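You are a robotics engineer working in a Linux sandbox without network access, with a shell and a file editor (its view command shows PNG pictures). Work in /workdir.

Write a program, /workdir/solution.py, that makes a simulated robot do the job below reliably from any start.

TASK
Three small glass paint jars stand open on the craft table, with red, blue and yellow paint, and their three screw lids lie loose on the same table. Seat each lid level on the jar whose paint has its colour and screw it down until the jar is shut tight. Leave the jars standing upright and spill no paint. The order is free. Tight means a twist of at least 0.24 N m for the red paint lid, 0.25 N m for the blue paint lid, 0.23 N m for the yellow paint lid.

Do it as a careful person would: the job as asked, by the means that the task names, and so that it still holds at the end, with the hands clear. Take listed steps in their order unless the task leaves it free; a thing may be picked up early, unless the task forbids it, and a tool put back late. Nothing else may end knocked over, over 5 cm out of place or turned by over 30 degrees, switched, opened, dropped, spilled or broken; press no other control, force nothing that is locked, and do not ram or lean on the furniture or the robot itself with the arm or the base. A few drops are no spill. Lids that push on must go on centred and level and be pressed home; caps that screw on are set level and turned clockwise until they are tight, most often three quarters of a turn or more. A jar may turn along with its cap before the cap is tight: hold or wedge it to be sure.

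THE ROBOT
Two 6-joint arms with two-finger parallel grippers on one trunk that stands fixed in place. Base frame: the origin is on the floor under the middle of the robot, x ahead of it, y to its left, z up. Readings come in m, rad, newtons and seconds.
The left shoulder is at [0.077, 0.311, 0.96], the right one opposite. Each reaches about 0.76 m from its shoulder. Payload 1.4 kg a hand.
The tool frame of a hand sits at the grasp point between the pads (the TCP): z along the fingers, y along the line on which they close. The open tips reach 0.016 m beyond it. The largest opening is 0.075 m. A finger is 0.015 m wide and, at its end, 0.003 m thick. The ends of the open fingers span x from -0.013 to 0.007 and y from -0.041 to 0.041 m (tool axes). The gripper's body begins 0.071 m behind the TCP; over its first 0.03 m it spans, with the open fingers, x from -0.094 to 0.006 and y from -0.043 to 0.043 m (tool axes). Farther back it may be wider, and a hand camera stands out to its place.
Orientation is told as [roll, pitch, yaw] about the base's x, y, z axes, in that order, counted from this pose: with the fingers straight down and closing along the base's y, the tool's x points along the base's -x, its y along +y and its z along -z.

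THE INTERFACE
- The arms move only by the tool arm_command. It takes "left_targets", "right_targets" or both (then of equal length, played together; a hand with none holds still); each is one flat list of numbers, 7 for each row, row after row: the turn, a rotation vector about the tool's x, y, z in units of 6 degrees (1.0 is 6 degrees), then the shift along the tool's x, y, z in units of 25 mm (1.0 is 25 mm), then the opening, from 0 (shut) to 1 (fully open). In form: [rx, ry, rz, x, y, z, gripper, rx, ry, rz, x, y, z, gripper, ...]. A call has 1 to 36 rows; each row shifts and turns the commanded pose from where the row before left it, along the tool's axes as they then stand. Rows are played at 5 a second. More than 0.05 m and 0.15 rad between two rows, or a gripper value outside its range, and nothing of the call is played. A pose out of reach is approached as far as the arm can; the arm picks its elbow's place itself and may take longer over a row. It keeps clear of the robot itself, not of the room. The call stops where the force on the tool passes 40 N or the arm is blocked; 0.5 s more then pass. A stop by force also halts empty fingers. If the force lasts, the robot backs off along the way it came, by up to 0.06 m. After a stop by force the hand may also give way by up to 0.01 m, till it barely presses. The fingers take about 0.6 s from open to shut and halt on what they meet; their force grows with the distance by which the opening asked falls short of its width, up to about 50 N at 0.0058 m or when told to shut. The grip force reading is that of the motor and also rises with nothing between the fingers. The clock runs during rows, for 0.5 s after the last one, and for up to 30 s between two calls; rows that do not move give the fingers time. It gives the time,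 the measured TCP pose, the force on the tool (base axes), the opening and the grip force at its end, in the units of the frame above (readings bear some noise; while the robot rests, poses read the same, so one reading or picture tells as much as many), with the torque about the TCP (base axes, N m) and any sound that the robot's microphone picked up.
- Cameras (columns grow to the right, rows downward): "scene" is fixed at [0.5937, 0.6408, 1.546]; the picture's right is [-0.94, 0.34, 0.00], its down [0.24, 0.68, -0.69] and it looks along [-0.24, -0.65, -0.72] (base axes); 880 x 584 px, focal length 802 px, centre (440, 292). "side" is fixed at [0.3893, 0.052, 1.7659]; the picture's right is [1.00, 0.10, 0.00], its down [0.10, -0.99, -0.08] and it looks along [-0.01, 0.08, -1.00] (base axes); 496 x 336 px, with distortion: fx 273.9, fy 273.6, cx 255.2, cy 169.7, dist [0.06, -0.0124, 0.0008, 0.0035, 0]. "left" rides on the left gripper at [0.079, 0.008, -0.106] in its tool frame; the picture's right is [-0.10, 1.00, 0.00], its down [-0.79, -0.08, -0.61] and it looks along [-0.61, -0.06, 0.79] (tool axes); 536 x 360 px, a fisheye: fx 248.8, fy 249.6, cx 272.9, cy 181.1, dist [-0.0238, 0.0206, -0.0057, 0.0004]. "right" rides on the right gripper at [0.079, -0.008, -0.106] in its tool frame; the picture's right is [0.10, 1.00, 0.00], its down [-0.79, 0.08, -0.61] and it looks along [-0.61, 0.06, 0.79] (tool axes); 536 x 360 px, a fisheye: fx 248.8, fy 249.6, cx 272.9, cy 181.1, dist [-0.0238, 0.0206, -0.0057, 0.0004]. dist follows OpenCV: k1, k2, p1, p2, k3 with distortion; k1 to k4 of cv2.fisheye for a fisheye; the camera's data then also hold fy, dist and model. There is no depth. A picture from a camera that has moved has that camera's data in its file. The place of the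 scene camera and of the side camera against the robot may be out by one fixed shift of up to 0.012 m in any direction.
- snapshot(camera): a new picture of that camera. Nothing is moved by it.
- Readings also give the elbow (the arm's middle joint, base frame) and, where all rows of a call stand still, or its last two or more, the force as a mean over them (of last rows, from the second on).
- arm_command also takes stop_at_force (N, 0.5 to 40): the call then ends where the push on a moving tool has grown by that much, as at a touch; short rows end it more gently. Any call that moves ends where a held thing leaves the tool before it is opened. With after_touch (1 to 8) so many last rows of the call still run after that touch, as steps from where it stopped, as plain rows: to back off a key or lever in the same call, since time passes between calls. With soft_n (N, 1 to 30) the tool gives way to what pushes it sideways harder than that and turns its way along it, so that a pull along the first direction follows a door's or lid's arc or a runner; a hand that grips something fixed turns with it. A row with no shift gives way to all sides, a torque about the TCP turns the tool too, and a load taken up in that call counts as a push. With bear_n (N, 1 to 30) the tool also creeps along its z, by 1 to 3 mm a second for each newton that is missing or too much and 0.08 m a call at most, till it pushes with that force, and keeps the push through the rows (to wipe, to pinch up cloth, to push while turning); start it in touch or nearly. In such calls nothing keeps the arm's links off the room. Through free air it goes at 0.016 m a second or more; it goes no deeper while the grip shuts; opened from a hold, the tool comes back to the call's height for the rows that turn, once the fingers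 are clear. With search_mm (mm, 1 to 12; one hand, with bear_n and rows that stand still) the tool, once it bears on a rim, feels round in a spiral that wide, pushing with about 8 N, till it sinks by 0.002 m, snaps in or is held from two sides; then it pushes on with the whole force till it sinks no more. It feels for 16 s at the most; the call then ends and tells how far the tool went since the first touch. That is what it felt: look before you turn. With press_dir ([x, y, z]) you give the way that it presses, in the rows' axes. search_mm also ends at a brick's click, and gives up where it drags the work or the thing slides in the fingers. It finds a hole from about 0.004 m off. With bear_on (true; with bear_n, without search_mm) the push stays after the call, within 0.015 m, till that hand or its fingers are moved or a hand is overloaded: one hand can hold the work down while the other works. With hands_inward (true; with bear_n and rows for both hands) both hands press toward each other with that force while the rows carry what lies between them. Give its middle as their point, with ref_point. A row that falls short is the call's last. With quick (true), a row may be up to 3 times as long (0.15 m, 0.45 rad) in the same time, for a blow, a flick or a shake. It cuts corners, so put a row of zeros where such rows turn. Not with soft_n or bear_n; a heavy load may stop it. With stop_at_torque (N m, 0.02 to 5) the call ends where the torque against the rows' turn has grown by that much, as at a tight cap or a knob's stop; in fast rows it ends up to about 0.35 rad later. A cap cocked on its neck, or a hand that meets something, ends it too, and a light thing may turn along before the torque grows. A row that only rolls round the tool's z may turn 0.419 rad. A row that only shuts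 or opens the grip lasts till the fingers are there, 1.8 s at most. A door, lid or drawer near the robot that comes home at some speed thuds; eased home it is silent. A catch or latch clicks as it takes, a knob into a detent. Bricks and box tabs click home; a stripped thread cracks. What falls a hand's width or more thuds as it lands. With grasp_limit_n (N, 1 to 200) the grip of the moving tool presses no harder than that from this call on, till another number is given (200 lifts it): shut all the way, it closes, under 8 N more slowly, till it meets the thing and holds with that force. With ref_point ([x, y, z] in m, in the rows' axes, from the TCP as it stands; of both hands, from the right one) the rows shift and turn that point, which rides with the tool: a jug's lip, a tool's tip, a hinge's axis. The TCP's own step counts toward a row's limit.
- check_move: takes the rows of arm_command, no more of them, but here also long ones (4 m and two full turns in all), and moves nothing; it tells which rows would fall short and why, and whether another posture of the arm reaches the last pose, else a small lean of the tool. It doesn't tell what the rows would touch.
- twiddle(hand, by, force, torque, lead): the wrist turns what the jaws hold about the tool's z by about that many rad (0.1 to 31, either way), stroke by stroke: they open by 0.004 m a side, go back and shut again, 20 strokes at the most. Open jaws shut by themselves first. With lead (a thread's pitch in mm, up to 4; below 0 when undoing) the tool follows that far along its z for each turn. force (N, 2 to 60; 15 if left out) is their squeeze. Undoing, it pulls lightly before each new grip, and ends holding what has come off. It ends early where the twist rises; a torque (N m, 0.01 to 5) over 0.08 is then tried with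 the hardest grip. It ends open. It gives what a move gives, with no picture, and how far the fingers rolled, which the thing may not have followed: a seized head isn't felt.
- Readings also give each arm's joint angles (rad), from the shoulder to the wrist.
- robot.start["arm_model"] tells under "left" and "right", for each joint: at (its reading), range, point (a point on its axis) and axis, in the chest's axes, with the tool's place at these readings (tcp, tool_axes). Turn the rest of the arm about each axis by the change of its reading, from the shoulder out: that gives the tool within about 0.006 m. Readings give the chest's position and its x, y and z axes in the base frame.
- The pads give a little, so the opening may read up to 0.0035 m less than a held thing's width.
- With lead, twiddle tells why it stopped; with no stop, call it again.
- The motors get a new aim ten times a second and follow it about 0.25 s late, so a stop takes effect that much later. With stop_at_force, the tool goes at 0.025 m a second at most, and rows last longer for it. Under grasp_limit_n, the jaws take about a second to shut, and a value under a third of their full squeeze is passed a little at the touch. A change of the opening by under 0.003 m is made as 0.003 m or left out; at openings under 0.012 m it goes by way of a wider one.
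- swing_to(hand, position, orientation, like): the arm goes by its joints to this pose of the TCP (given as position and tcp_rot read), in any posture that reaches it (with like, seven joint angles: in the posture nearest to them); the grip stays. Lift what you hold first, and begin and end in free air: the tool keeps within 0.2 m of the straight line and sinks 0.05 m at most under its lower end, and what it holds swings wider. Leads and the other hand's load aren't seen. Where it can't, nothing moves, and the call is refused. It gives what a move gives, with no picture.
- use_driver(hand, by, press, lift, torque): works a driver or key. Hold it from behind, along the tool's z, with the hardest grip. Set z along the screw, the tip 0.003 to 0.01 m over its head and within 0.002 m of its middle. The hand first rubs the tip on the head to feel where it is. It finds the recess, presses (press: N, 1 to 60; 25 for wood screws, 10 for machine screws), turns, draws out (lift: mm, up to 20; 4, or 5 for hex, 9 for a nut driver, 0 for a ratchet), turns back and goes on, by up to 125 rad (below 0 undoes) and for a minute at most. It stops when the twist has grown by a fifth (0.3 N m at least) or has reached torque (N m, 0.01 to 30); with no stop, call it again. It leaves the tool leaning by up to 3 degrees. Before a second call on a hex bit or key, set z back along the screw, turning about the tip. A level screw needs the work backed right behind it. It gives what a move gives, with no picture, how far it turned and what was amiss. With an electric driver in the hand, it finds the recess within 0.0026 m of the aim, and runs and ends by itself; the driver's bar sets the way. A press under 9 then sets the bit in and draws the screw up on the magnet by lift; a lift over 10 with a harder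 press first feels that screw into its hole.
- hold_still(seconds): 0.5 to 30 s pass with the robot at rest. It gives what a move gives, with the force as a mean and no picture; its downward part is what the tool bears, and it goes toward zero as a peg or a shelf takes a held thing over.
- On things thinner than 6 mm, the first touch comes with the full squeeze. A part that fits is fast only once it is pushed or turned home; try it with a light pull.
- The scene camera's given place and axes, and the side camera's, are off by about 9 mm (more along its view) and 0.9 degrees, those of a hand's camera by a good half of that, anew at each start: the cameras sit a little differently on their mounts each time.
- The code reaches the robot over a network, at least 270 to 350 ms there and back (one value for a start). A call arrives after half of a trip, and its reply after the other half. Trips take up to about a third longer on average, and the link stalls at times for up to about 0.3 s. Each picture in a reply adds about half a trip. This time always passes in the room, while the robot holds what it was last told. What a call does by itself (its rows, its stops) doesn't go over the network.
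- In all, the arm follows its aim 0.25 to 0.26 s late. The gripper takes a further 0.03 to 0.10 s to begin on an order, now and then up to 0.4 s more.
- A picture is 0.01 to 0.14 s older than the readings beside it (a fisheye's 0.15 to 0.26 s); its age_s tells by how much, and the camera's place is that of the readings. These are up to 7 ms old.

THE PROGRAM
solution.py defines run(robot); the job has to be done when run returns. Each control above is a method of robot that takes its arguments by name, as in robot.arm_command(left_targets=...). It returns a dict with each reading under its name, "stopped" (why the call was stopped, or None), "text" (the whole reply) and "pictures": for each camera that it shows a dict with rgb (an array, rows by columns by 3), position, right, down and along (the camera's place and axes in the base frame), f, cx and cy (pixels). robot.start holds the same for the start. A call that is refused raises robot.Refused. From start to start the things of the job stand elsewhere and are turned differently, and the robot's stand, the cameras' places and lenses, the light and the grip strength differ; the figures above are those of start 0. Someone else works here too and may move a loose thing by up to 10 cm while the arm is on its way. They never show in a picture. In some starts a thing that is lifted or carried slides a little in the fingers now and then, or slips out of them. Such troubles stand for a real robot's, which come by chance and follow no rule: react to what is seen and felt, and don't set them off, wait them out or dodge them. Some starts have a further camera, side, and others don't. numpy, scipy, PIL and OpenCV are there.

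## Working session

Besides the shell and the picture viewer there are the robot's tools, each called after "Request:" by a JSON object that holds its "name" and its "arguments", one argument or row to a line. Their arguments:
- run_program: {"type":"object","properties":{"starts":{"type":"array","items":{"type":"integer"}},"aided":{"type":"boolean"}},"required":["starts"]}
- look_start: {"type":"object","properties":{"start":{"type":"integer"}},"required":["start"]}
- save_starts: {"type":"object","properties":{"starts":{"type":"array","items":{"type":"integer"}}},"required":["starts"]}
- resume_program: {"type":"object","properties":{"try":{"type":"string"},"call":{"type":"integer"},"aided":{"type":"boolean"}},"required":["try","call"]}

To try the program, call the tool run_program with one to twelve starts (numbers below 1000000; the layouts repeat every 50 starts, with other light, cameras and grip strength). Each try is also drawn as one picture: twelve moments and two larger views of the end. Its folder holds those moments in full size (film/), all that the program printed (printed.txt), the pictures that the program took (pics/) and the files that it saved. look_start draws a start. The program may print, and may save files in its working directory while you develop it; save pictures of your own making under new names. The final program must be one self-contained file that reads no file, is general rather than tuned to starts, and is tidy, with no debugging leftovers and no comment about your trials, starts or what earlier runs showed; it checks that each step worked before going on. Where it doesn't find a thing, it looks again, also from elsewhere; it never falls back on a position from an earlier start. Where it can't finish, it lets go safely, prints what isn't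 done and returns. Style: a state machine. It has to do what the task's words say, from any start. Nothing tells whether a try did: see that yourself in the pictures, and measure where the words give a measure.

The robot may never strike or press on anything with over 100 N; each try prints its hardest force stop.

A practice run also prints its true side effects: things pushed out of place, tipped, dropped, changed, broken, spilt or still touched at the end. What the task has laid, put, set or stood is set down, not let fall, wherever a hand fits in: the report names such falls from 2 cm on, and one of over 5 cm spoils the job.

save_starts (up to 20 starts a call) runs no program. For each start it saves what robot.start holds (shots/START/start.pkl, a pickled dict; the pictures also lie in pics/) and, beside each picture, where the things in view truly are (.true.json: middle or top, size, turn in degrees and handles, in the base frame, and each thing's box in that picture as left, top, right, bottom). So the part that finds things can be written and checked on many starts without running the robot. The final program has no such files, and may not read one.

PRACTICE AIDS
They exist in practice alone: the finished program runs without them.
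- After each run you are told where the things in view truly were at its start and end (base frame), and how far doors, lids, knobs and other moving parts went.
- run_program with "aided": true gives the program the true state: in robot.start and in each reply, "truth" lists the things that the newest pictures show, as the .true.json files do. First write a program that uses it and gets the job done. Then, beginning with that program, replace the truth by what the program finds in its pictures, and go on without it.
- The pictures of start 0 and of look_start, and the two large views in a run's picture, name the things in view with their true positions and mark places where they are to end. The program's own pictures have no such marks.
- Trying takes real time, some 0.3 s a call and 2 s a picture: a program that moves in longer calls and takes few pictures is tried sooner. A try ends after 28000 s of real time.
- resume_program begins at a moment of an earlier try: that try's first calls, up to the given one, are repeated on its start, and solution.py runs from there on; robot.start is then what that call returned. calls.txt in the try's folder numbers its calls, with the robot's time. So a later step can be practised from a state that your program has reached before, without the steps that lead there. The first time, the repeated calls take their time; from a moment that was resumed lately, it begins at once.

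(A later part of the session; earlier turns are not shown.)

```bash
cd /workdir; cat src/a_head.py src/b_arm.py
```

```text
"""Shuts three open paint jars with their screw lids.

For each colour, one arm brings the jar to the table's near edge, hooks the lid over its neck and
screws it down stroke by stroke, while the other arm holds the jar from the side. The jar then goes
back to where it stood. Every place comes from the hand cameras, and the same pictures calibrate
the arms. Lengths are in metres; headings and tilts are in degrees.
"""
import heapq
from collections import Counter, namedtuple
from itertools import islice, product

import cv2
import numpy as np
from scipy.ndimage import map_coordinates, uniform_filter1d
from scipy.optimize import least_squares
from scipy.spatial.transform import Rotation
from scipy.special import expit

HUES = {'yellow': (52, 13), 'blue': (215, 22), 'red': (0, 16)}      # middle and half width
UP = np.array([0.0, 0.0, 1.0])
FINGERS_DOWN = np.diag([-1.0, 1.0, -1.0])
FULL_OPENING = 0.075

JAR_RADIUS, JAR_HEIGHT, NECK_RADIUS = 0.026, 0.068, 0.020
LID_RADIUS, LID_HEIGHT = 0.022, 0.015
LID_SEATED, LID_SHUT = 0.067, 0.0645        # height of the lid's middle over the jar's foot


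class Trouble(Exception):
    """A step did not work; the message says how."""


def turn(vector):
    """The rotation matrix of a rotation vector."""
    angle = np.sqrt(vector @ vector) + 1e-12
    x, y, z = vector / angle
    cross = np.array([[0, -z, y], [z, 0, -x], [-y, x, 0]])
    return np.eye(3) + np.sin(angle) * cross + (1 - np.cos(angle)) * cross @ cross


def turn_vector(matrix):
    return Rotation.from_matrix(matrix).as_rotvec()


def square_up(matrix):
    """The rotation matrix nearest to one with rounded entries."""
    u, _, v = np.linalg.svd(matrix)
    return u @ v


def heading_axes(heading, tilt=0.0):
    """The base's axes turned to the heading, with x then raised by the tilt."""
    return turn(np.radians(heading) * UP) @ turn(np.radians([0.0, -tilt, 0.0]))


def tool_axes(heading, tilt):
    """Fingers down and turned to the heading, then swung forward along it by the tilt."""
    return heading_axes(heading, tilt) @ FINGERS_DOWN


def length(vector):
    return float(np.linalg.norm(vector))


def unit(vector):
    return vector / length(vector)


class Pose(namedtuple('Pose', 'p R')):
    """A place and three axes."""

    @classmethod
    def placing(cls, point, target, axes):
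        """The pose with these axes that puts its own point on the target."""
        return cls(target - axes @ point, axes)

    def point(self, local):
        return self.p + np.asarray(local) @ self.R.T

    def local(self, point):
        return (np.asarray(point) - self.p) @ self.R

    def carrying(self, inner):
        return Pose(self.point(inner.p), self.R @ inner.R)

    def seeing(self, other):
        return Pose(self.local(other.p), self.R.T @ other.R)

    def inverse(self):
        return Pose(-self.p @ self.R, self.R.T)

    def raised(self, height):
        return Pose(self.p + height * UP, self.R)

    def toward(self, goal, step, angle, pivot=(0.0, 0.0, 0.0)):
        """Poses up to the goal, with the pivot on a straight line, in steps of at most this size."""
        swing = turn_vector(goal.R @ self.R.T)
        count = int(max(length(goal.p - self.p) / step, length(swing) / angle)) + 1
        first, last = self.point(pivot), goal.point(pivot)
        return [Pose.placing(np.asarray(pivot), first + (last - first) * t, turn(swing * t) @ self.R)
                for t in np.arange(1, count + 1) / count]


# ---------------------------------------------------------------------------------------- the arms

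def ball_row(first, last, radius):
    count = max(2, int(length(np.subtract(last, first)) / max(radius, 0.004)) + 1)
    return np.c_[np.linspace(first, last, count), np.full(count, radius)]


def hand_balls(side):
    """The shut hand as balls (x, y, z, radius) in tool axes, and the way each goes as it opens."""
    finger = [ball_row([back + r, r, z], [0.007 - r, r, z], r) for z, back, r in (
        (0.014, -0.011, 0.002), (0.008, -0.017, 0.002), (0.002, -0.023, 0.003), (-0.005, -0.030, 0.0035),
        (-0.014, -0.038, 0.0045), (-0.024, -0.047, 0.0065), (-0.037, -0.065, 0.009))]
    finger = np.vstack(finger + [ball_row([-0.087, y, -0.054], [0, y, -0.054], 0.008) for y in (0.007, 0.022)])
    body = [ball_row([-0.083, y, -0.072], [-0.005, y, -0.072], 0.012) for y in (-0.033, -0.011, 0.011, 0.033)]
    body += [ball_row([-0.044, 0, -0.10], [-0.044, 0, -0.17], 0.031), [[-0.08, 0, -0.095, 0.018]]]
    body += [ball_row([-0.015, 0, -0.119], [0.08, side * 0.008, -0.119], 0.006), [[0.089, side * 0.009, -0.119, 0.017]]]
    body = np.vstack(body)
    ways = np.repeat([0.5, -0.5, 0.0], [len(finger), len(finger), len(body)])
    return np.vstack([finger, finger * [1, -1, 1, 1], body]), ways


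class Arm:
    """One arm, moved in true poses: what its motors read, corrected by the joints' errors."""

    MOVING = [0, 1, 3, 4, 5, 6]
    WRIST, STRETCH = [-0.044, 0, -0.166], 0.58              # in tool axes, and at most so far from the shoulder
    LAG = np.array([3.5, 13, 9.5, 6, 6.3, 4.8]) * 1e-3      # rad by which friction holds each joint back
    # The errors are six offsets (rad) and the sag of the three pitch joints (rad per N m).
    USUAL_ERROR = np.radians([0, 0, 0, 0, 0, 0, 0.08, 0.1, 0.4])
    ERROR_SPREAD = np.radians([0.9, 0.9, 0.9, 1.5, 2.0, 2.0, 0.07, 0.1, 0.3])

    def __init__(self, robot, name):
        self.robot, self.name, self.side = robot, name, 1 if name == 'left' else -1
        model = robot.start['arm_model'][name]
        chest = Pose(np.array(robot.start['chest position']), square_up(np.array(robot.start['chest axes']).T))
        self.rest, self.limits = np.array(model['at'])[self.MOVING], np.array(model['range'])[self.MOVING]
        self.pivots = chest.point(model['point'])[self.MOVING]
        self.axes = np.array([unit(chest.R @ model['axis'][i]) for i in self.MOVING])
        self.tool = chest.carrying(Pose(np.array(model['tcp']), square_up(np.array(model['tool_axes']).T)))
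        self.shape, self.spread = hand_balls(self.side)
        self.error = self.USUAL_ERROR.copy()
        self.lead = np.zeros(6)         # how far the joints' aims lie ahead of the joints
        self.read(robot.start)
        self.opening = min(self.width, FULL_OPENING)
        self.given_mount = self.mount = None
        self.held = None                # the thing between the fingers

    def chain(self, joints):
        """The tool's pose at these joint angles, and each joint's pivot and axis."""
        shift, axes, pivots, lines = np.zeros(3), np.eye(3), [], []
        for pivot, axis, angle in zip(self.pivots, self.axes, joints - self.rest):
            pivots.append(shift + axes @ pivot)
            lines.append(axes @ axis)
            axes = axes @ turn(axis * angle)
            shift = pivots[-1] - axes @ pivot
        return Pose(shift, axes).carrying(self.tool), np.array(pivots), np.array(lines)

    def nearest(self, pose, joints):
        """The joint angles that come nearest to the pose, and by how much they miss it."""
        for _ in range(30):
            now, pivots, axes = self.chain(joints)
            miss = np.r_[pose.p - now.p, 0.2 * turn_vector(pose.R @ now.R.T)]
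            if length(miss) < 1e-5:
                break
            slope = np.vstack([np.cross(axes, now.p - pivots).T, 0.2 * axes.T])
            step = slope.T @ np.linalg.solve(slope @ slope.T + 1e-4 * np.eye(6), miss)
            joints = np.clip(joints + step * min(1, 0.5 / np.abs(step).max()), *self.limits.T)
        return joints, length(miss)

    def reach(self, pose):
        """Joint angles for the pose, or None where it is out of easy reach."""
        if length(pose.point(self.WRIST) - self.pivots[1]) > self.STRETCH:
            return None
        joints, miss = self.nearest(pose, self.rest)
        pivots = self.chain(joints)[1]
        bent = unit(pivots[2] - pivots[1]) @ unit(pivots[3] - pivots[2]) < 0.93
        free = min((joints - self.limits[:, 0]).min(), (self.limits[:, 1] - joints).min()) > 0.07
        return joints if miss < 1e-3 and bent and free else None

    def bearing(self, place):
        """The heading from the arm's first joint to the place."""
        return np.degrees(np.arctan2(place[1] - self.pivots[0, 1], place[0] - self.pivots[0, 0]))

    def error_slopes(self, joints):
        """How much each joint's true angle changes with each of the arm's errors."""
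        pose, pivots, axes = self.chain(joints)
        middles = np.array([(pivots[1] + pivots[2]) / 2, (pivots[2] + pivots[3]) / 2, pivots[4],
                            pose.point([-0.044, 0, -0.11])])
        weights = -9.8 * np.outer([1.2, 0.7, 0.5, 1.0], UP)
        slopes = np.c_[np.eye(6), np.zeros((6, 3))]
        for i in range(3):
            slopes[i + 1, 6 + i] = np.cross(middles[i:] - pivots[i + 1], weights[i:]).sum(0) @ axes[i + 1]
        return slopes

    def bend(self, motors):
        return self.error_slopes(motors) @ self.error

    @property
    def joints(self):
        return self.motors + self.bend(self.motors)

    @property
    def pose(self):
        return self.chain(self.joints)[0]

    def hand(self, pose, opening):
        """The hand as balls in the base frame."""
        return np.c_[pose.point(self.shape[:, :3] + np.outer(self.spread * opening, [0, 1, 0])), self.shape[:, 3]]

    def body(self, joints, opening):
        """The hand, wrist and forearm as balls in the base frame."""
        pose, pivots, _ = self.chain(joints)
        wrist = pose.point(self.WRIST)
        motor = unit(pivots[4] - wrist)
        return np.vstack([self.hand(pose, opening), ball_row(wrist + 0.035 * motor, wrist + 0.065 * motor, 0.037),
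                          ball_row(0.6 * wrist + 0.4 * pivots[3], pivots[3], 0.042),
                          ball_row(pivots[3], pivots[2], 0.035)])

    def read(self, reply):
        def reading(what):
            return np.array(reply[f'{self.name}_{what}'])
        self.reply = reply
        self.read_pose = Pose(reading('position'), Rotation.from_euler('xyz', reading('tcp_rot')).as_matrix() @ FINGERS_DOWN)
        self.motors = self.nearest(self.read_pose, reading('joint angles')[self.MOVING])[0]
        self.width, self.twist = float(reading('grip_width')), float(reading('torque')[2])

    def command(self, rows, **options):
        reply = self.robot.arm_command(**{f'{self.name}_targets': [float(x) for x in np.ravel(rows)]}, **options)
        self.read(reply)
        if reply['stopped']:
            self.lead = np.zeros(6)
            raise Trouble(f'the {self.name} arm was stopped: {reply["stopped"]}')

    def play(self, route, touching=False):
        """Goes through these true joint angles, aiming ahead of each joint by what friction costs it."""
        before = mark = self.motors
        lead = np.clip(self.lead, -self.LAG, self.LAG)
        aim, rows = self.chain(before + self.lead)[0], []
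        for joints in route:
            motors = joints - self.bend(joints - self.bend(joints))
            moves = np.abs(motors - mark) > 1.2e-3
            lead, mark = np.where(moves, self.LAG * np.sign(motors - mark), lead), np.where(moves, motors, mark)
            for pose in aim.toward(self.chain(motors + lead)[0], 0.045, 0.14):
                step = aim.seeing(pose)
                rows.append(np.r_[turn_vector(step.R) / np.radians(6), step.p / 0.025, self.opening / FULL_OPENING])
                aim = pose
        for first in range(0, len(rows), 36):
            self.command(rows[first:first + 36])
        self.lead = motors + lead - self.motors
        if not touching:
            moved = np.abs(self.motors - before) > 2e-3
            self.lead = np.where(moved, np.sign(lead) * self.LAG, np.clip(self.lead, -self.LAG, self.LAG))

    def follow(self, poses, touching=False):
        route = [self.joints]
        for pose in poses:
            route.append(self.nearest(pose, route[-1])[0])
        self.play(route[1:], touching)

    def move(self, goal, step=0.015, angle=0.08, pivot=(0.0, 0.0, 0.0), touching=False):
        """Goes to the goal in a straight line."""
        self.follow(self.pose.toward(goal, step, angle, pivot), touching)

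    def settle(self, goal, within=0.001):
        """Takes out what is left between the tool and the goal; in free air only."""
        for _ in range(2):
            miss = self.pose.seeing(goal)
            if length(miss.p) > within or length(turn_vector(miss.R)) > 10 * within:
                self.move(goal)

    def grip(self, opening, force=200):
        self.opening = opening
        self.command([0, 0, 0, 0, 0, 0, opening / FULL_OPENING], grasp_limit_n=force)
```

```bash
cd /workdir; cat src/c_vision.py src/d_map.py
```

```text
# ------------------------------------------------------------------------------------ the pictures

class View:
    """One picture of a hand's fisheye camera."""

    def __init__(self, picture, arm):
        self.arm, self.opening, self.rgb = arm, arm.width, picture['rgb']
        self.focal, self.centre = np.array([picture['f'], picture['fy']]), np.array([picture['cx'], picture['cy']])
        self.lens = np.r_[picture['dist'][3::-1], 1.0]
        given = Pose(np.array(picture['position']), square_up(np.array([picture[k] for k in ('right', 'down', 'along')]).T))
        if arm.given_mount is None:
            arm.given_mount = arm.mount = arm.read_pose.seeing(given)
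        self.motors = arm.nearest(given.carrying(arm.given_mount.inverse()), arm.motors)[0]
        self.slopes = arm.error_slopes(self.motors)
        self.sightings = []

        rows, columns = self.rgb.shape[:2]
        flat = (np.dstack(np.meshgrid(np.arange(columns), np.arange(rows))) - self.centre) / self.focal
        radius, angles = np.linalg.norm(flat, axis=2) + 1e-9, np.linspace(0, 1.7, 500)
        angle = np.interp(radius, angles * np.polyval(self.lens, angles ** 2), angles)
        self.rays = np.dstack([flat * (np.sin(angle) / radius)[..., None], np.cos(angle)]).astype(np.float32)

        image = self.rgb.astype(np.float32)
        high, low = image.max(2), image.min(2)
        pale = image[(low > 0.6 * np.percentile(low, 90)) & (high < 250) & (high - low < 0.25 * high)]
        if len(pale) > 100:
            cast = np.median(pale / pale.mean(1, keepdims=True), 0)
            image = np.minimum(image / cast, 255 / cast.max())
        image /= np.percentile(image.mean(2), 80)
        self.hue, self.saturation, self.value = cv2.split(cv2.cvtColor(image, cv2.COLOR_RGB2HSV))

    def forget_image(self):
        self.rgb = self.rays = self.hue = self.saturation = self.value = None

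    def chain(self):
        return self.arm.chain(self.motors + self.slopes @ self.arm.error)

    @property
    def tool(self):
        return self.chain()[0]

    @property
    def camera(self):
        return self.tool.carrying(self.arm.mount)

    def pixels(self, points):
        """Where points, given in the camera's axes, lie in the picture."""
        radius = np.hypot(points[..., 0], points[..., 1]) + 1e-12
        angle = np.arctan2(radius, points[..., 2])
        return self.centre + self.focal * points[..., :2] * (angle * np.polyval(self.lens, angle ** 2) / radius)[..., None]

    def paint(self, colour):
        """How saturated each pixel is in this colour, and which pixels have some other colour."""
        middle, width = HUES[colour]
        off = np.abs((self.hue - middle + 180) % 360 - 180)
        ours = off < width + 60 * np.maximum(0.6 - self.saturation, 0)
        return np.where(ours, self.saturation, 0), (off > width + 8) & (self.saturation > 0.35)

    def covered(self):
        """The pixels that show a gripper or nothing at all."""
        dark = (self.value < 0.4) & (self.saturation < 0.35) | (self.value < 0.15)
        dark = cv2.erode(dark.astype(np.uint8), np.ones((3, 3)))
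        for outer, inner, _ in finger_edges(self.opening):
            corners = self.pixels(self.arm.mount.local(np.vstack([outer[::-1], inner])))
            corners = np.vstack([corners, corners[[-1, 0]] + [0, 200]])
            cv2.fillPoly(dark, [corners.round().astype(np.int32)], 1)
        return cv2.dilate(dark, np.ones((5, 5))) > 0

    def outline(self, camera, foot, radius, height):
        """The pixels of an upright cylinder."""
        angles = np.linspace(0, 2 * np.pi, 24)
        ring = foot + radius * np.c_[np.cos(angles), np.sin(angles), 0 * angles]
        points = camera.local(np.vstack([ring, ring + height * UP]))
        mask = np.zeros(self.hue.shape, np.uint8)
        if points[:, 2].min() > 0:
            cv2.fillConvexPoly(mask, cv2.convexHull(self.pixels(points).round().astype(np.int32)), 1)
        return mask > 0


def finger_edges(opening):
    """For each finger, the outer edge, inner edge and tip that its camera sees, in tool axes."""
    z, x = np.linspace(0.013, -0.044, 20), np.linspace(0.003, -0.047, 16)
    thickness = np.interp(z, [-0.044, -0.032, -0.018, -0.006, 0.004, 0.016], [0.02, 0.0151, 0.009, 0.0058, 0.0044, 0.0017])
    knots = [-0.047, -0.034, -0.021, -0.011, 0.003]
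    recess = np.interp(x, knots, [0.003, 0.0021, 0.0012, 0.0007, 0])
    depth = np.interp(x, knots, [-0.024, -0.01, 0.004, 0.014, 0.016])
    return [(np.c_[0.007 + 0 * z, side * (opening / 2 + thickness), z], np.c_[x, side * (opening / 2 + recess), depth],
             np.tile([0.0052, side * (opening / 2 + 0.0009), 0.016], (4, 1))) for side in (-1, 1)]


def find_mount(views):
    """The camera's true pose in the tool, from where the fingers lie in pairs of pictures."""
    given, outlines = views[0].arm.given_mount, []
    for pair in zip(views[::2], views[1::2]):
        grey = np.maximum(*(view.rgb.max(2) for view in pair)).astype(np.float32)
        level = 0.6 * np.percentile(grey[100:300, 100:-100], 75) + 0.4 * np.percentile(grey[200:-20, 150:-150], 15)
        dark = (cv2.resize(grey, None, fx=2, fy=2) < level).astype(np.uint8)
        away = cv2.distanceTransform(1 - dark, cv2.DIST_L2, 5) - cv2.distanceTransform(dark, cv2.DIST_L2, 5) + dark - 0.5
        outlines.append((away / 2, np.vstack([edge for finger in finger_edges(pair[0].opening) for edge in finger])))

    def mount(z):
        return Pose(given.p + 0.005 * z[:3], turn(0.006 * z[3:6]) @ given.R)

    def misses(z):
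        spots = [(away, views[0].pixels(mount(z).local(edges))) for away, edges in outlines]
        return np.concatenate([map_coordinates(away, 2 * px[:, ::-1].T + 0.5, order=1, mode='nearest') - 0.3 * (1 + z[6])
                               for away, px in spots] + [0.7 * z] * 2)

    fits = []
    for along in (-2, 0, 2):
        z = np.r_[along * given.R[:, 2], np.zeros(4)]
        for loss, scale in (('soft_l1', 5), ('cauchy', 2), ('cauchy', 1)):
            fit = least_squares(misses, z, loss=loss, f_scale=scale, max_nfev=25)
            z = fit.x
        fits.append(fit)
    return mount(min(fits, key=lambda fit: fit.cost).x)


def draw(kind, eye, rays, blur):
    """How much paint colour each ray should see on a thing, and how far that can be relied on.

    Eye and rays are in the thing's own axes, which start in the middle of its foot. A 'jar' is open,
    a 'capped' one has its lid on. What shows through a jar's wall depends on its label and on the light.
    """
    x, y, z = rays.T
    level = np.hypot(x, y) + 1e-6
    across = (eye[1] * x - eye[0] * y) / level
    upward = eye[2] * level - z * (eye[0] * x + eye[1] * y) / level
    soft = blur * length(eye - MIDDLE[kind] * UP)

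    def outside(radius, low, high):
        rise, squashed = upward - np.clip(upward, low * level, high * level), radius * np.maximum(np.abs(z), 0.03)
        size = np.hypot(across / radius, rise / squashed) + 1e-9
        distance = (size - 1) * size / (np.hypot(across / radius ** 2, rise / squashed ** 2) + 1e-9)
        return np.maximum(distance, np.abs(across) - radius) / soft

    if kind == 'lid':
        return expit(-outside(0.0215, 0, LID_HEIGHT)), np.ones(len(rays))
    ring = outside(0.0203, 0.054, 0.054)
    solid = 1 - expit(outside(0.0232, 0.037, 0.040)) * (1 - expit(0.0014 / soft - ring) + expit(-0.0014 / soft - ring))
    wall = expit(-outside(0.027, 0, 0.046))
    if kind == 'capped':
        lid = expit(-outside(0.0215, LID_SEATED - LID_HEIGHT / 2 - 0.001, LID_SEATED + LID_HEIGHT / 2 - 0.001))
        solid += (1 - solid) * lid
    bulge = 0.027 * np.sqrt(np.maximum(1 - (across / 0.027) ** 2, 0))
    wall *= expit((0.046 * level + z * bulge - upward) / soft)
    return solid + (1 - solid) * 0.5 * expit(-outside(0.023, 0.008, 0.038)), 1 - 0.9 * wall


MIDDLE = {'lid': LID_HEIGHT / 2, 'jar': 0.046, 'capped': 0.062}     # height of the point that a fit pins down
Sighting = namedtuple('Sighting', 'point spread misfit shown size')


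def match(view, colour, kind, guess, hidden, blurs=(0.011, 0.005, 0.0025)):
    """Fits a thing's drawing to the picture, starting from the guessed pose of its foot.

    Gives its middle and that point's covariance in the camera's axes, the share of the drawing that
    does not agree, the share that is in view, and its size against the size expected at the guess.
    """
    saturation, foreign = view.paint(colour)
    usable = ~hidden & ~foreign
    guess = view.camera.seeing(guess)
    middle = start = guess.point(MIDDLE[kind] * UP)
    span, sight = (0.032 if kind == 'lid' else 0.048), unit(start)

    def drawing(at, rays, blur):
        return draw(kind, MIDDLE[kind] * UP - at @ guess.R, rays, blur)

    for blur in blurs:
        near = view.rays @ unit(middle).astype(np.float32) > np.cos(min(span / length(middle) + 2 * blur, 1))
        stride = 1 + int(near.sum() * blur / 15)
        rays, seen = view.rays[near & usable][::stride] @ guess.R, saturation[near & usable][::stride]
        if (seen > 0.3).sum() < 15:
            return None
        full = np.percentile(seen[seen > 0.3], 70)
        none = np.clip(np.percentile(seen, 25) + 0.05, 0.12 * full, 0.4 * full)
        seen = np.clip((seen - none) / (0.8 * full - none), 0, 1)
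        hold = np.outer(sight, sight) / ((0.004 if blur > 0.01 else 0.04) * length(start)) ** 2
        for _ in range(8):
            drawn, trust = drawing(middle, rays, blur)
            slope = np.array([drawing(middle + 1e-4 * axis, rays, blur)[0] - drawn for axis in np.eye(3)]).T / 1e-4
            weight = 2 * stride * trust ** 2 / np.maximum(1, np.abs(drawn - seen) / 0.3)
            firmness = slope.T @ (slope * weight[:, None]) + hold + np.eye(3) / 0.02 ** 2
            step = np.linalg.solve(firmness, slope.T @ (weight * (seen - drawn)) + hold @ (start - middle))
            middle = middle + step * min(1, 0.008 / (length(step) + 1e-9))
            if length(step) < 0.1 * blur * length(middle):
                break
    drawn, trust = drawing(middle, rays, blur)
    close = np.minimum(5 * drawing(middle, rays, 0.012)[0], 1)
    misfit = (trust * close * np.abs(drawn - seen)).sum() / (drawn.sum() + 1)
    grid = np.linspace(-1.2 * span, 1.2 * span, 25)
    sideways = unit(np.cross(middle, [0, 1, 0]))
    probes = middle + (grid[:, None, None] * sideways + grid[:, None] * np.cross(unit(middle), sideways)).reshape(-1, 3)
    share = np.prod(drawing(middle, probes / np.linalg.norm(probes, axis=1)[:, None] @ guess.R, blur), axis=0)
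    open_ = map_coordinates(usable.astype(np.float32), view.pixels(probes)[:, ::-1].T, order=0)
    return Sighting(middle, np.linalg.inv(firmness), misfit, share @ open_ / share.sum(), length(start) / length(middle))


# ----------------------------------------------------------------------------------------- the map

class Thing:
    """A jar or a lid. Its site is the x and y of its axis and the height of its middle over the table."""

    def __init__(self, colour, kind):
        self.colour, self.kind = colour, kind
        self.site = None                # None while its place is unknown
        self.seen = None                # its foot, as the newest picture showed it
        self.sighting = None            # None if the newest picture did not show it
        self.missing = True             # whether it has yet to be found, or found again
        self.on_table = True

    def __str__(self):
        return f'the {self.colour} {"lid" if self.kind == "lid" else "jar"}'

    @property
    def radius(self):
        return LID_RADIUS if self.kind == 'lid' else JAR_RADIUS

    @property
    def height(self):
        return {'lid': LID_HEIGHT, 'jar': JAR_HEIGHT, 'capped': LID_SEATED + LID_HEIGHT / 2}[self.kind]

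    def expect_at(self, place):
        """Starts a new site, so that older pictures no longer speak for its place."""
        self.site = Site(np.r_[place[:2], MIDDLE[self.kind]])


class Site:
    def __init__(self, place):
        self.place, self.first = place, place.copy()


class Map:
    """The table and the things on it, adjusted together with the arms' errors to all pictures so far."""

    TABLE_HEIGHT, TABLE_SPREAD = 0.76, 0.005        # where the search for the table's top begins
    WORK_DEPTH = 0.37                               # things are looked for so far from the near edge
    PLAY = np.radians([0.12, 0.06, 0.06, 0.12, 0.2, 0.2])       # of each joint, from picture to picture

    def __init__(self, arms):
        self.arms, self.views = arms, []
        self.top, self.edge = self.TABLE_HEIGHT, None
        self.jars = {colour: Thing(colour, 'jar') for colour in HUES}
        self.lids = {colour: Thing(colour, 'lid') for colour in HUES}

    @property
    def things(self):
        return [thing for thing in (*self.jars.values(), *self.lids.values()) if thing.on_table]

    def foot(self, thing):
        return np.r_[thing.site.place[:2], self.top]

    def find_edge(self, views):
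        """The x of the table's near edge: the last strong step from dim to white that runs along y."""
        xs, ys, found = np.arange(0.2, 0.5, 0.001), np.arange(-0.2, 0.21, 0.01), []
        for view in views:
            camera = view.camera
            points = np.dstack([*np.meshgrid(xs, ys + camera.p[1]), np.full((len(ys), len(xs)), self.top)])
            spots = view.pixels(camera.local(points))[..., ::-1].transpose(2, 0, 1)
            white = map_coordinates(np.where(view.covered(), np.nan, view.value * (1 - view.saturation)), spots,
                                    order=1, cval=np.nan)
            rise = white[:, 6:] - white[:, :-6]
            known = np.isfinite(rise).sum(0) > len(ys) / 3
            steps = np.zeros(rise.shape[1])
            steps[known] = np.nanmedian(rise[:, known], 0)
            peaks = [i for i in range(3, len(steps) - 3)
                     if steps[i] == steps[i - 3:i + 4].max() and steps[i] > max(0.08, 0.45 * steps.max())]
            if peaks:
                found.append(xs[peaks[-1] + 3])
        if not found:
            raise Trouble("the table's edge is not in view")
        self.edge = float(np.median(found))

    def hidden_from(self, view, thing):
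        """The pixels that tell nothing about this thing: grippers, things in front, things of its colour."""
        camera, hidden = view.camera, view.covered()
        for other in self.things:
            if other is not thing and other.site:
                in_front = thing.site and length(self.foot(other) - camera.p) < length(self.foot(thing) - camera.p)
                if other.colour == thing.colour or in_front:
                    hidden |= view.outline(camera, self.foot(other), other.radius + 0.002, other.height)
        held = view.arm.held
        if held and held is not thing:
            hidden |= view.outline(camera, view.tool.point([0, 0, 0.011]) - 0.012 * UP, 0.027, 0.024)
        return hidden

    def on_plane(self, camera, point, height):
        """Where the ray through a point in the camera's axes comes to this height over the table."""
        ray = camera.R @ unit(point)
        return camera.p + ray * (self.top + height - camera.p[2]) / min(ray[2], -0.02)

    def plausible(self, view, thing, sighting, shown):
        if not sighting or sighting.shown < shown or sighting.misfit > (0.16 if thing.kind == 'lid' else 0.22):
            return False
        camera = view.camera
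        if (camera.R @ unit(sighting.point))[2] > -0.25:
            return abs(sighting.size - 1) < 0.12
        place = self.on_plane(camera, sighting.point, MIDDLE[thing.kind])
        return abs(length(place - camera.p) / length(sighting.point) - 1) < 0.12

    def search(self, view, thing, hidden):
        """The best sighting of the thing anywhere on the near part of the table, or None."""
        camera = view.camera
        blobs = cv2.morphologyEx((view.paint(thing.colour)[0] > 0.33) & ~hidden * np.uint8(1), cv2.MORPH_CLOSE, np.ones((3, 3)))
        depth = cv2.GaussianBlur(cv2.distanceTransform(blobs, cv2.DIST_L2, 5), (0, 0), 1.5)
        best = None
        for _ in range(12):
            row, column = np.unravel_index(depth.argmax(), depth.shape)
            if depth[row, column] < 3:
                break
            cv2.circle(depth, (int(column), int(row)), int(1.6 * depth[row, column]) + 3, 0, -1)
            place = self.on_plane(camera, view.rays[row, column], MIDDLE[thing.kind])
            if not (self.edge - 0.02 < place[0] < self.edge + self.WORK_DEPTH and abs(place[1]) < 0.45):
                continue
            sighting = match(view, thing.colour, thing.kind, Pose(np.r_[place[:2], self.top], np.eye(3)), hidden)
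            if self.plausible(view, thing, sighting, 0.65):
                doubt = sighting.misfit + abs(sighting.size - 1) + 0.1 * (1 - sighting.shown)
                if not best or doubt < best[0]:
                    best = doubt, sighting

    def in_view(self, view, thing, hidden):
        """The pixels of the thing's upper part if it stood on its site; None unless they are in plain view."""
        camera = view.camera
        foot = self.foot(thing) + (MIDDLE[thing.kind] - 0.007) * UP
        inside = view.outline(camera, foot, 0.017, 0.007)
        cut = inside[[0, -1]].any() or inside[:, [0, -1]].any()
        return inside if inside.any() and not cut and hidden[inside].mean() < 0.25 and length(foot - camera.p) < 0.5 else None

    def is_gone(self, view, thing, hidden):
        """Whether the picture shows that the thing's colour does not fill its site."""
        inside = self.in_view(view, thing, hidden)
        return inside is not None and (view.paint(thing.colour)[0][inside & ~hidden] > 0.3).mean() < 0.4

    def take_in(self, view):
        """Finds each thing in the picture, at its site or elsewhere, and adjusts the map."""
        for thing in self.things:
            hidden, sighting = self.hidden_from(view, thing), None
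            if thing.site:
                sighting = match(view, thing.colour, thing.kind, Pose(self.foot(thing), np.eye(3)), hidden)
                if not self.plausible(view, thing, sighting, 0.5):
                    sighting = None
            if not sighting and (not thing.site or self.is_gone(view, thing, hidden)):
                thing.missing = True
                sighting = self.search(view, thing, hidden)
                place = sighting and self.on_plane(view.camera, sighting.point, MIDDLE[thing.kind])
                if sighting and not (thing.site and length(place[:2] - thing.site.place[:2]) < 0.035):
                    thing.expect_at(place)
            thing.sighting = sighting
            if sighting:
                thing.missing = False
                view.sightings.append((thing.site, sighting))
        self.views.append(view)
        self.adjust()
        camera = view.camera
        for thing in self.things:
            if thing.sighting:
                ray, middle = camera.R @ unit(thing.sighting.point), thing.site.place + self.top * UP
                spot = camera.p + ray * (ray @ (middle - camera.p))
                if length(spot - middle) > 0.003 + 0.008 * length(spot - camera.p) and ray[2] < -0.25:
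                    spot, old = self.on_plane(camera, thing.sighting.point, MIDDLE[thing.kind]), thing.site
                    thing.expect_at(spot)
                    view.sightings = [(thing.site if site is old else site, s) for site, s in view.sightings]
                thing.seen = spot - thing.site.place[2] * UP

    def adjust(self):
        """Bundle adjustment of both arms' errors, the table's height and all sites to the bearings seen."""
        views = [view for view in self.views if view.sightings]
        sites = list(dict.fromkeys(site for view in views for site, _ in view.sightings))
        usual = np.concatenate([Arm.USUAL_ERROR] * 2 + [[self.TABLE_HEIGHT]] + [site.first for site in sites])
        spread = np.concatenate([Arm.ERROR_SPREAD] * 2 + [[self.TABLE_SPREAD]] + [[0.05, 0.05, 0.0007]] * len(sites))
        for tolerance in (20, 6, 3, 2):
            state = np.concatenate([arm.error for arm in self.arms] + [[self.top]] + [site.place for site in sites])
            firmness, pull = np.diag(spread ** -2.0), (usual - state) / spread ** 2
            for view in views:
                tool, pivots, axes = view.chain()
                camera, first = tool.carrying(view.arm.mount), 9 * self.arms.index(view.arm)
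                count = 2 * len(view.sightings)
                slope, by_joint = np.zeros((count, len(state))), np.zeros((count, 6))
                miss, noise = np.zeros(count), np.zeros((count, count))
                for i, (site, sighting) in enumerate(view.sightings):
                    rows, column = slice(2 * i, 2 * i + 2), 19 + 3 * sites.index(site)
                    middle, ray = site.place + self.top * UP, unit(sighting.point)
                    sideways = unit(np.cross(ray, [0, 1, 0]))
                    across = np.array([sideways, np.cross(ray, sideways)])
                    plane, distance = across @ camera.R.T, length(middle - camera.p)
                    miss[rows] = plane @ (camera.p - middle)
                    by_joint[rows] = -plane @ np.cross(axes, middle - pivots).T
                    slope[rows, column:column + 3], slope[rows, 18] = plane, plane[:, 2]
                    noise[rows, rows] = across @ sighting.spread @ across.T + np.eye(2) * (0.0003 ** 2 + (0.0015 * distance) ** 2)
                    noise[rows, rows] *= 1 + (length(miss[rows]) / (0.0005 + 0.002 * distance) / tolerance) ** 4
                slope[:, first:first + 9] = by_joint @ view.slopes
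                weighted = np.linalg.solve(noise + by_joint * self.PLAY ** 2 @ by_joint.T, slope).T
                firmness += weighted @ slope
                pull += weighted @ miss
            state += np.linalg.solve(firmness, pull)
            self.arms[0].error, self.arms[1].error, self.top = state[:9], state[9:18], state[18]
            for site, place in zip(sites, state[19:].reshape(-1, 3)):
                site.place = place
```

```bash
cd /workdir; cat src/e_plan.py src/z_dev.py build.sh
```

```text
# ------------------------------------------------------------------------------------- the planner

STROKE = 26                     # the turning hand swings this far to either side
STROKE_OPENING = 0.055
HOOK_TILT = 18                  # by this much the lid leans while it is hooked over the neck

Trip = namedtuple('Trip', 'grasp lift path')            # the path lists places of the thing's foot
Station = namedtuple('Station', 'turner holder heading tilt room')


class Grasp(namedtuple('Grasp', 'arm swing tilt point height opening')):
    """A hand on a thing, with its point at this height, swung away from the arm's own bearing."""

    def heading(self, foot):
        return self.arm.bearing(foot) + self.swing

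    def pose(self, foot):
        return Pose.placing(np.array(self.point), foot + self.height * UP, tool_axes(self.heading(foot), self.tilt))


def holding_pose(foot, heading, tilt):
    """The hand that holds a jar low down from the side; its camera hangs beside the table."""
    return Pose.placing(np.array([-0.002, 0, 0.0115]), foot + 0.0145 * UP, tool_axes(heading, tilt))


def turning_pose(foot, heading):
    """The hand around a seated lid, leaning away from the hand that holds the jar."""
    return Pose.placing(np.array([0.002, 0, 0.009]), foot + 0.0695 * UP, tool_axes(heading, -10))


def box_gap(balls, low, high):
    outside = np.maximum(np.maximum(low - balls[:, :3], balls[:, :3] - high), 0)
    return (np.linalg.norm(outside, axis=1) - balls[:, 3]).min(initial=1)


def level(points):
    """The x and y of points, as complex numbers."""
    return points[..., 0] + 1j * points[..., 1]


class Planner:
    """Chooses grasps, ways and places on the map. A goal is an x, a y and the cost of ending there."""

    BEAM = np.array([[-0.2, -0.44, 0.776], [0.157, 0.44, 0.843]])       # the robot's own cross beam
    GUARD = 0.012               # the arm refuses to come nearer to the beam, going by its readings
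    HEADROOM = 0.095            # over the table, a hand this high clears every jar
    CELL = 0.01

    def __init__(self, world):
        self.map = world

    def partner(self, arm):
        return next(other for other in self.map.arms if other is not arm)

    def gaps(self, balls, skip, shifts=np.zeros(1), turns=np.ones(1)):
        """The balls' least distance from the things on the table, for each turn and shift along it."""
        balls = balls[balls[:, 2] - balls[:, 3] < self.map.top + self.HEADROOM]
        places, least = np.outer(turns, level(balls)) + shifts[:, None], np.full(len(shifts), 0.03)
        for thing in self.map.things:
            if thing.site and thing is not skip:
                beside = np.abs(places - level(thing.site.place)) - thing.radius
                above = balls[:, 2] - self.map.top - thing.height
                gap = np.hypot(np.maximum(beside, 0), np.maximum(above, 0)) - balls[:, 3]
                least = np.minimum(least, gap.min(1, initial=1))
        return least

    def room(self, arm, pose, opening, skip):
        """The arm's least distance from the things, the table's edge and the beam; negative if it has none."""
        balls = arm.hand(pose, opening)
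        low = balls[(balls[:, 2] - balls[:, 3] < self.map.top + 0.005) & (balls[:, 3] > 0.005)]
        table = box_gap(low, np.array([self.map.edge, -2, 0]), np.array([2, 2, self.map.top + 0.005])) - 0.002
        joints = arm.reach(pose) if table > 0 else None
        if joints is None:
            return -1
        balls, as_read = arm.body(joints, opening), arm.body(joints - arm.bend(joints), opening)
        return min(self.gaps(balls, skip)[0], table, box_gap(balls, *self.BEAM), box_gap(as_read, *self.BEAM) - self.GUARD)

    def overhead(self, arm, pose):
        """The pose, raised as far as the hand needs to clear every jar."""
        balls = arm.hand(pose, FULL_OPENING)
        return pose.raised(max(0, self.map.top + self.HEADROOM - (balls[:, 2] - balls[:, 3]).min()))

    def route(self, arm, goal):
        """True joint angles that lead straight up, across and straight down to the goal."""
        def along(poses):
            for pose in poses:
                route.append(arm.nearest(pose, route[-1])[0])

        route, over = [arm.joints], self.overhead(arm, goal)
        along(arm.pose.toward(self.overhead(arm, arm.pose), 0.02, 0.1))
        first, last = route[-1], arm.nearest(over, arm.rest)[0]
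        count = int(max(np.abs(last - first).max() / 0.09, length(over.p - arm.chain(first)[0].p) / 0.035)) + 1
        for joints in np.linspace(first, last, count + 1)[1:]:
            route.append(arm.nearest(self.overhead(arm, arm.chain(joints)[0]), joints)[0])
        along(over.toward(goal, 0.02, 0.1))
        return route[1:]

    def grasps(self, thing, arms, steepest, goals):
        """The ways to take the thing that also reach a good goal, those with most room and least tilt first."""
        foot, options = self.map.foot(thing), []
        good = [np.r_[goal[:2], foot[2]] for goal in goals if goal[2] < goals[:, 2].min() + 0.3]
        for arm, tilt, swing in product(arms, range(5, steepest + 1, 8), range(-90, 91, 15)):
            if thing.kind == 'lid':
                grasp = Grasp(arm, swing, tilt, (-0.002, 0, 0.016), 0.0025 + 0.009 * np.sin(np.radians(tilt)), 0.06)
            else:
                grasp = Grasp(arm, swing, tilt, (-0.002, 0, 0), 0.04, 0.07)
            gap = self.gaps(arm.hand(grasp.pose(foot), grasp.opening), thing)[0]
            if gap > 0.003:
                cost = 0.6 / (1 + (gap / 0.008) ** 2) + tilt / 100 + abs(swing) / 400 + length(foot - arm.pivots[0]) / 3
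                options.append((cost, grasp))
        for _, grasp in sorted(options, key=lambda option: option[0]):
            arm, end = grasp.arm, min(good, key=lambda place: length(place - grasp.arm.pivots[0]))
            poses = [grasp.pose(end), self.overhead(arm, grasp.pose(end)), self.overhead(arm, grasp.pose(foot))]
            if all(arm.reach(pose) is not None for pose in poses) and self.room(arm, grasp.pose(foot), grasp.opening, thing) > 0.003:
                yield grasp

    def tolls(self, thing, grasp, lift):
        """What it costs to carry the thing over each free cell of a grid that starts at its foot."""
        arm, foot, edge = grasp.arm, self.map.foot(thing), self.map.edge
        cells = [(0, 0)] + [(i, j) for i in range(-45, 46) for j in range(-80, 81)
                            if edge < foot[0] + i * self.CELL < edge + Map.WORK_DEPTH and abs(foot[1] + j * self.CELL) < 0.42]
        places = level(foot + self.CELL * np.c_[cells, np.zeros(len(cells))])
        outward = places - level(arm.pivots[0])
        turns = np.exp(1j * (np.angle(outward) - np.angle(outward[0])))
        rim = (thing.radius - 0.001) * np.exp(1j * np.arange(12) * np.pi / 6)
        rim = np.c_[foot[0] + rim.real, foot[1] + rim.imag, np.full((12, 2), [foot[2] + lift + 0.002, 0.002])]
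        balls = np.vstack([arm.hand(grasp.pose(foot + lift * UP), 2 * thing.radius), rim, rim.mean(0)])
        gaps = self.gaps(balls, thing, places - turns * places[0], turns)

        away, spare = unit((foot - arm.pivots[0]) * [1, 1, 0]), 0.0
        while arm.reach(grasp.pose(foot + (spare + 0.01) * away)) is not None:
            spare += 0.01
        free = (gaps > min(0.005, gaps[0] - 0.0005)) & (np.abs(outward) < np.abs(outward[0]) + spare + 0.004)
        depth = places.real - edge
        tolls = 1 + (0.012 / np.maximum(gaps, 0.001)) ** 3 + 300 * np.abs(depth - np.clip(depth, 0.045, 0.25))
        return {cell: toll for cell, toll, is_free in zip(cells, tolls, free) if is_free}

    def way(self, thing, grasp, lift, goals):
        """The roomiest short path to one of the goals, or None."""
        foot, tolls = self.map.foot(thing), self.tolls(thing, grasp, lift)
        costs, parents, queue = {}, {}, [(0.0, (0, 0), None)]
        while queue:
            cost, cell, parent = heapq.heappop(queue)
            if cell not in costs:
                costs[cell], parents[cell] = cost, parent
                for i, j in product((-1, 0, 1), repeat=2):
                    near = cell[0] + i, cell[1] + j
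                    if near in tolls and near not in costs:
                        heapq.heappush(queue, (cost + self.CELL * (i * i + j * j) ** 0.5 * tolls[near], near, cell))

        ends = [(tuple(np.round((goal[:2] - foot[:2]) / self.CELL).astype(int)), goal) for goal in goals]
        ends = sorted((end for end in ends if end[0] in costs), key=lambda end: costs[end[0]] + end[1][2])
        for cell, goal in ends[:6]:
            last, steps = np.r_[goal[:2], foot[2]], []
            while cell:
                steps, cell = [foot + self.CELL * np.r_[cell, 0]] + steps, parents[cell]
            path = uniform_filter1d(np.array([foot] + steps[:-1] + [last] * 2), 3, axis=0, mode='nearest')[1:]
            checks = [(place + lift * UP, 2 * thing.radius) for place in path[4::5]] + [(last, grasp.opening)]
            if all(self.room(grasp.arm, grasp.pose(place), opening, thing) > 0.003 for place, opening in checks):
                return path
        return None

    def trip(self, thing, goals, arms, steepest=45):
        """How to carry the thing to one of the goals, as low over the table as there is a way; or None."""
        if not goals:
            return None
        grasps = list(islice(self.grasps(thing, arms, steepest, np.array(goals)), 21))
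        for lift, grasp in product((0.007, 0.022, 0.085), grasps[:3] + grasps[3::3]):
            path = self.way(thing, grasp, lift, goals)
            if path is not None:
                return Trip(grasp, lift, path)
        return None

    def station(self, turner, jar, foot, margin):
        """How one hand can hold the jar on this foot while the other turns its lid, or None."""
        holder, options = self.partner(turner), []
        if not 0.032 < foot[0] - self.map.edge < 0.12:
            return None
        for tilt in (82, 78, 74, 71):
            for heading in turner.side * np.arange(30, 67, 4):
                room = self.room(holder, holding_pose(foot, heading, tilt), FULL_OPENING, jar)
                if room > margin:
                    options.append(Station(turner, holder, heading, tilt, room))
            if any(option.room > 0.01 for option in options):
                break
        for option in sorted(options, key=self.doubt):
            if all(self.room(turner, turning_pose(foot, option.heading + swing), STROKE_OPENING, jar) > margin
                   for swing in (-STROKE, STROKE)):
                return option
        return None

    @staticmethod
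    def doubt(station):
        """The flatter the holding hand lies, the more room it leaves for the turning one."""
        return (82 - station.tilt) / 40 + 0.002 / station.room + abs(station.heading) / 1000

    def free_places(self, thing, xs, ys, distance):
        """Those of the places that keep this distance from all other things."""
        others = [other.site.place[:2] for other in self.map.things if other.site and other is not thing]
        return [place for place in np.array(list(product(xs, ys))) if all(length(place - other) > distance for other in others)]

    def work_places(self, turner, jar):
        """Goals for the jar along the table's edge, on the side of the arm that is to turn its lid."""
        places = self.free_places(jar, [self.map.edge + 0.05], turner.side * np.arange(0.06, 0.35, 0.03), 0.08)
        stations = [self.station(turner, jar, np.r_[place, self.map.top], 0.006) for place in places]
        return [np.r_[place, 2 * self.doubt(station)] for place, station in zip(places, stations) if station]

    def places_round(self, thing, centre, nearest, farthest, apart=0.056):
        """Goals for the thing on a ring about the centre."""
        offsets = np.arange(-farthest, farthest + 0.005, 0.01)
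        places = self.free_places(thing, centre[0] + offsets, centre[1] + offsets, apart)
        return [np.r_[place, 20 * length(place - centre[:2])] for place in places
                if nearest <= length(place - centre[:2]) <= farthest and place[0] > self.map.edge + 0.035]

    def free_foot(self, thing, grasp, near):
        """The nearest place at which the held thing can be set down."""
        for goal in sorted(self.places_round(thing, near, 0, 0.15), key=lambda goal: goal[2]):
            foot = np.r_[goal[:2], self.map.top]
            if self.room(grasp.arm, grasp.pose(foot), grasp.opening, thing) > 0.004:
                return foot
        return np.r_[near[:2], self.map.top]

    def hook_heading(self, grasp, jar):
        """The heading along which the held lid is hooked over the jar's neck, or None."""
        arm, foot = grasp.arm, self.map.foot(jar)
        for swing in (0, 15, -15, 30, -30, 45, -45, 60, -60):
            heading = np.clip(arm.bearing(foot) + swing, -70, 70)
            poses = [Pose(foot + height * UP, tool_axes(heading, grasp.tilt + lean))
                     for height, lean in ((0.078, 0), (0.088, HOOK_TILT), (0.125, HOOK_TILT))]
            if all(self.room(arm, pose, grasp.opening, jar) > 0.008 for pose in poses):
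                return heading
        return None




# ======================================================================== development wrapper only
import pickle, time, traceback
np.set_printoptions(precision=1, suppress=True, linewidth=200)


class Spy:
    def __init__(self, robot):
        self.robot, self.start, self.Refused, self.log = robot, robot.start, robot.Refused, [('start', {}, robot.start)]
        self.last, self.truth = robot.start, {}
        self.keep(robot.start)

    def keep(self, r):
        self.fresh = {t['name']: t for t in r.get('truth', [])}
        self.truth.update(self.fresh)

    def __getattr__(self, name):
        def call(**kw):
            r = getattr(self.robot, name)(**kw)
            self.log.append((name, kw, r))
            if name == 'snapshot':
                self.keep(r)
            elif 'time_s' in r:
                self.last = r
                extra = [l for l in r['text'].split('\n') if not l.startswith(('time_s', 'left_', 'right_', 'chest', 'right joints', 'left joints')) and l.strip()]
                if extra and DEV_EXTRA:
                    print(f'   #{len(self.log) - 1}', ' | '.join(extra)[:260])
            return r
        return call


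DEV_EXTRA = True


def true_name(t):
    return f"{t.colour} paint {'lid' if t.kind == 'lid' else 'jar'}"


def run(robot):
    spy = Spy(robot)
    job = Job(spy)

    def traced(name):
        f = getattr(job, name)
        def g():
            print(f'[{spy.last["time_s"]:.0f}s #{len(spy.log) - 1}] {name} {job.colour}')
            return f()
        g.__name__ = name
        setattr(job, name, g)
    for n in 'survey search bring_jar return_jar move_jar fetch_lid seat_lid hold_jar screw_lid release_jar recover finish'.split():
        traced(n)
    take = job.map.take_in

    def take_in(view):
        take(view)
        o = f'   look#{len(spy.log) - 1} {view.arm.name[0]} top {job.map.top * 1e3:.1f} edge {job.map.edge * 1e3:.0f}'
        for t in job.map.things:
            if t.colour == job.colour or t.missing:
                g, tr = t.sighting, spy.truth.get(true_name(t))
                o += f' | {t.colour[0]}{t.kind[0]}{"?" if t.missing else ""} '
                if g:
                    o += f'{(t.seen - (np.r_[tr["centre"][:2], 0.76] if tr else 0)) * 1e3} m{g.misfit:.2f} v{g.shown:.1f} s{g.size:.2f}'
        if job.colour:
            for k in ('jar', 'lid'):
                tr = spy.fresh.get(f'{job.colour} paint {k}')
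                if tr:
                    o += f' | T{k} {np.array(tr["centre"]) * 1e3} y{tr["yaw"]} t{tr["tilt"]}'
        print(o)
    job.map.take_in = take_in
    try:
        job.run()
    except Exception:
        traceback.print_exc(file=__import__('sys').stdout)
    for a in job.arms:
        print(a.name, np.degrees(a.error), (a.mount.p - a.given_mount.p) * 1e3)
    print('troubles', dict(job.troubles), 'cpu', round(time.process_time()))
    pickle.dump(spy.log, open('log.pkl', 'wb'))
#!/bin/bash
cd /workdir
cat src/a_head.py src/b_arm.py src/c_vision.py src/d_map.py src/e_plan.py src/f_job.py > solution.py
[ "$1" = dev ] && cat src/z_dev.py >> solution.py
python3 -c "import ast;ast.parse(open('solution.py').read())" && wc -l solution.py
```

```bash
cd /workdir; for s in 1 3 2 10 11 12; do echo "=== $s"; grep -n "^[a-z_]*: " runs/017_start$s/printed.txt | head -30; done
```

```text
=== 1
22:seat_lid: the yellow lid does not sink onto the neck
53:screw_lid: the yellow lid does not get tight
85:hold_jar: the blue jar cannot be made out
=== 3
43:move_jar: the blue jar is not in the fingers
62:hold_jar: the red jar is no longer where it was
80:move_jar: the blue jar is not in the fingers
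=== 2
22:seat_lid: the yellow lid does not sink onto the neck
36:seat_lid: the yellow lid does not sink onto the neck
41:fetch_lid: the yellow lid cannot be made out
48:fetch_lid: the yellow lid cannot be made out
55:fetch_lid: the yellow lid cannot be made out
62:fetch_lid: the yellow lid cannot be made out
69:fetch_lid: the yellow lid cannot be made out
=== 10
47:fetch_lid: the blue lid cannot be made out
54:fetch_lid: the blue lid cannot be made out
61:fetch_lid: the blue lid cannot be made out
68:fetch_lid: the blue lid cannot be made out
75:fetch_lid: the blue lid cannot be made out
82:fetch_lid: the blue lid cannot be made out
89:fetch_lid: the blue lid cannot be made out
=== 11
11:bring_jar: there is no way to bring the yellow jar to the edge
14:bring_jar: there is no way to bring the yellow jar to the edge
17:bring_jar: there is no way to bring the yellow jar to the edge
20:bring_jar: there is no way to bring the yellow jar to the edge
23:bring_jar: there is no way to bring the yellow jar to the edge
26:bring_jar: there is no way to bring the yellow jar to the edge
29:bring_jar: there is no way to bring the yellow jar to the edge
34:move_jar: the yellow jar is no longer where it was
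39:move_jar: the yellow jar is no longer where it was
45:move_jar: the yellow jar is no longer where it was
50:fetch_lid: the blue lid cannot be made out
57:fetch_lid: the blue lid cannot be made out
90:move_jar: the fingers did not get down round the red jar
118:release_jar: the yellow jar is no longer where it was
=== 12
14:move_jar: the red jar is no longer where it was
18:fetch_lid: the red jar is no longer where it was
26:seat_lid: the red jar is no longer where it was
32:move_jar: the red jar is no longer where it was
37:fetch_lid: the red jar is no longer where it was
42:fetch_lid: the red jar is no longer where it was
47:fetch_lid: the red jar is no longer where it was
78:move_jar: the blue jar is not in the fingers
```

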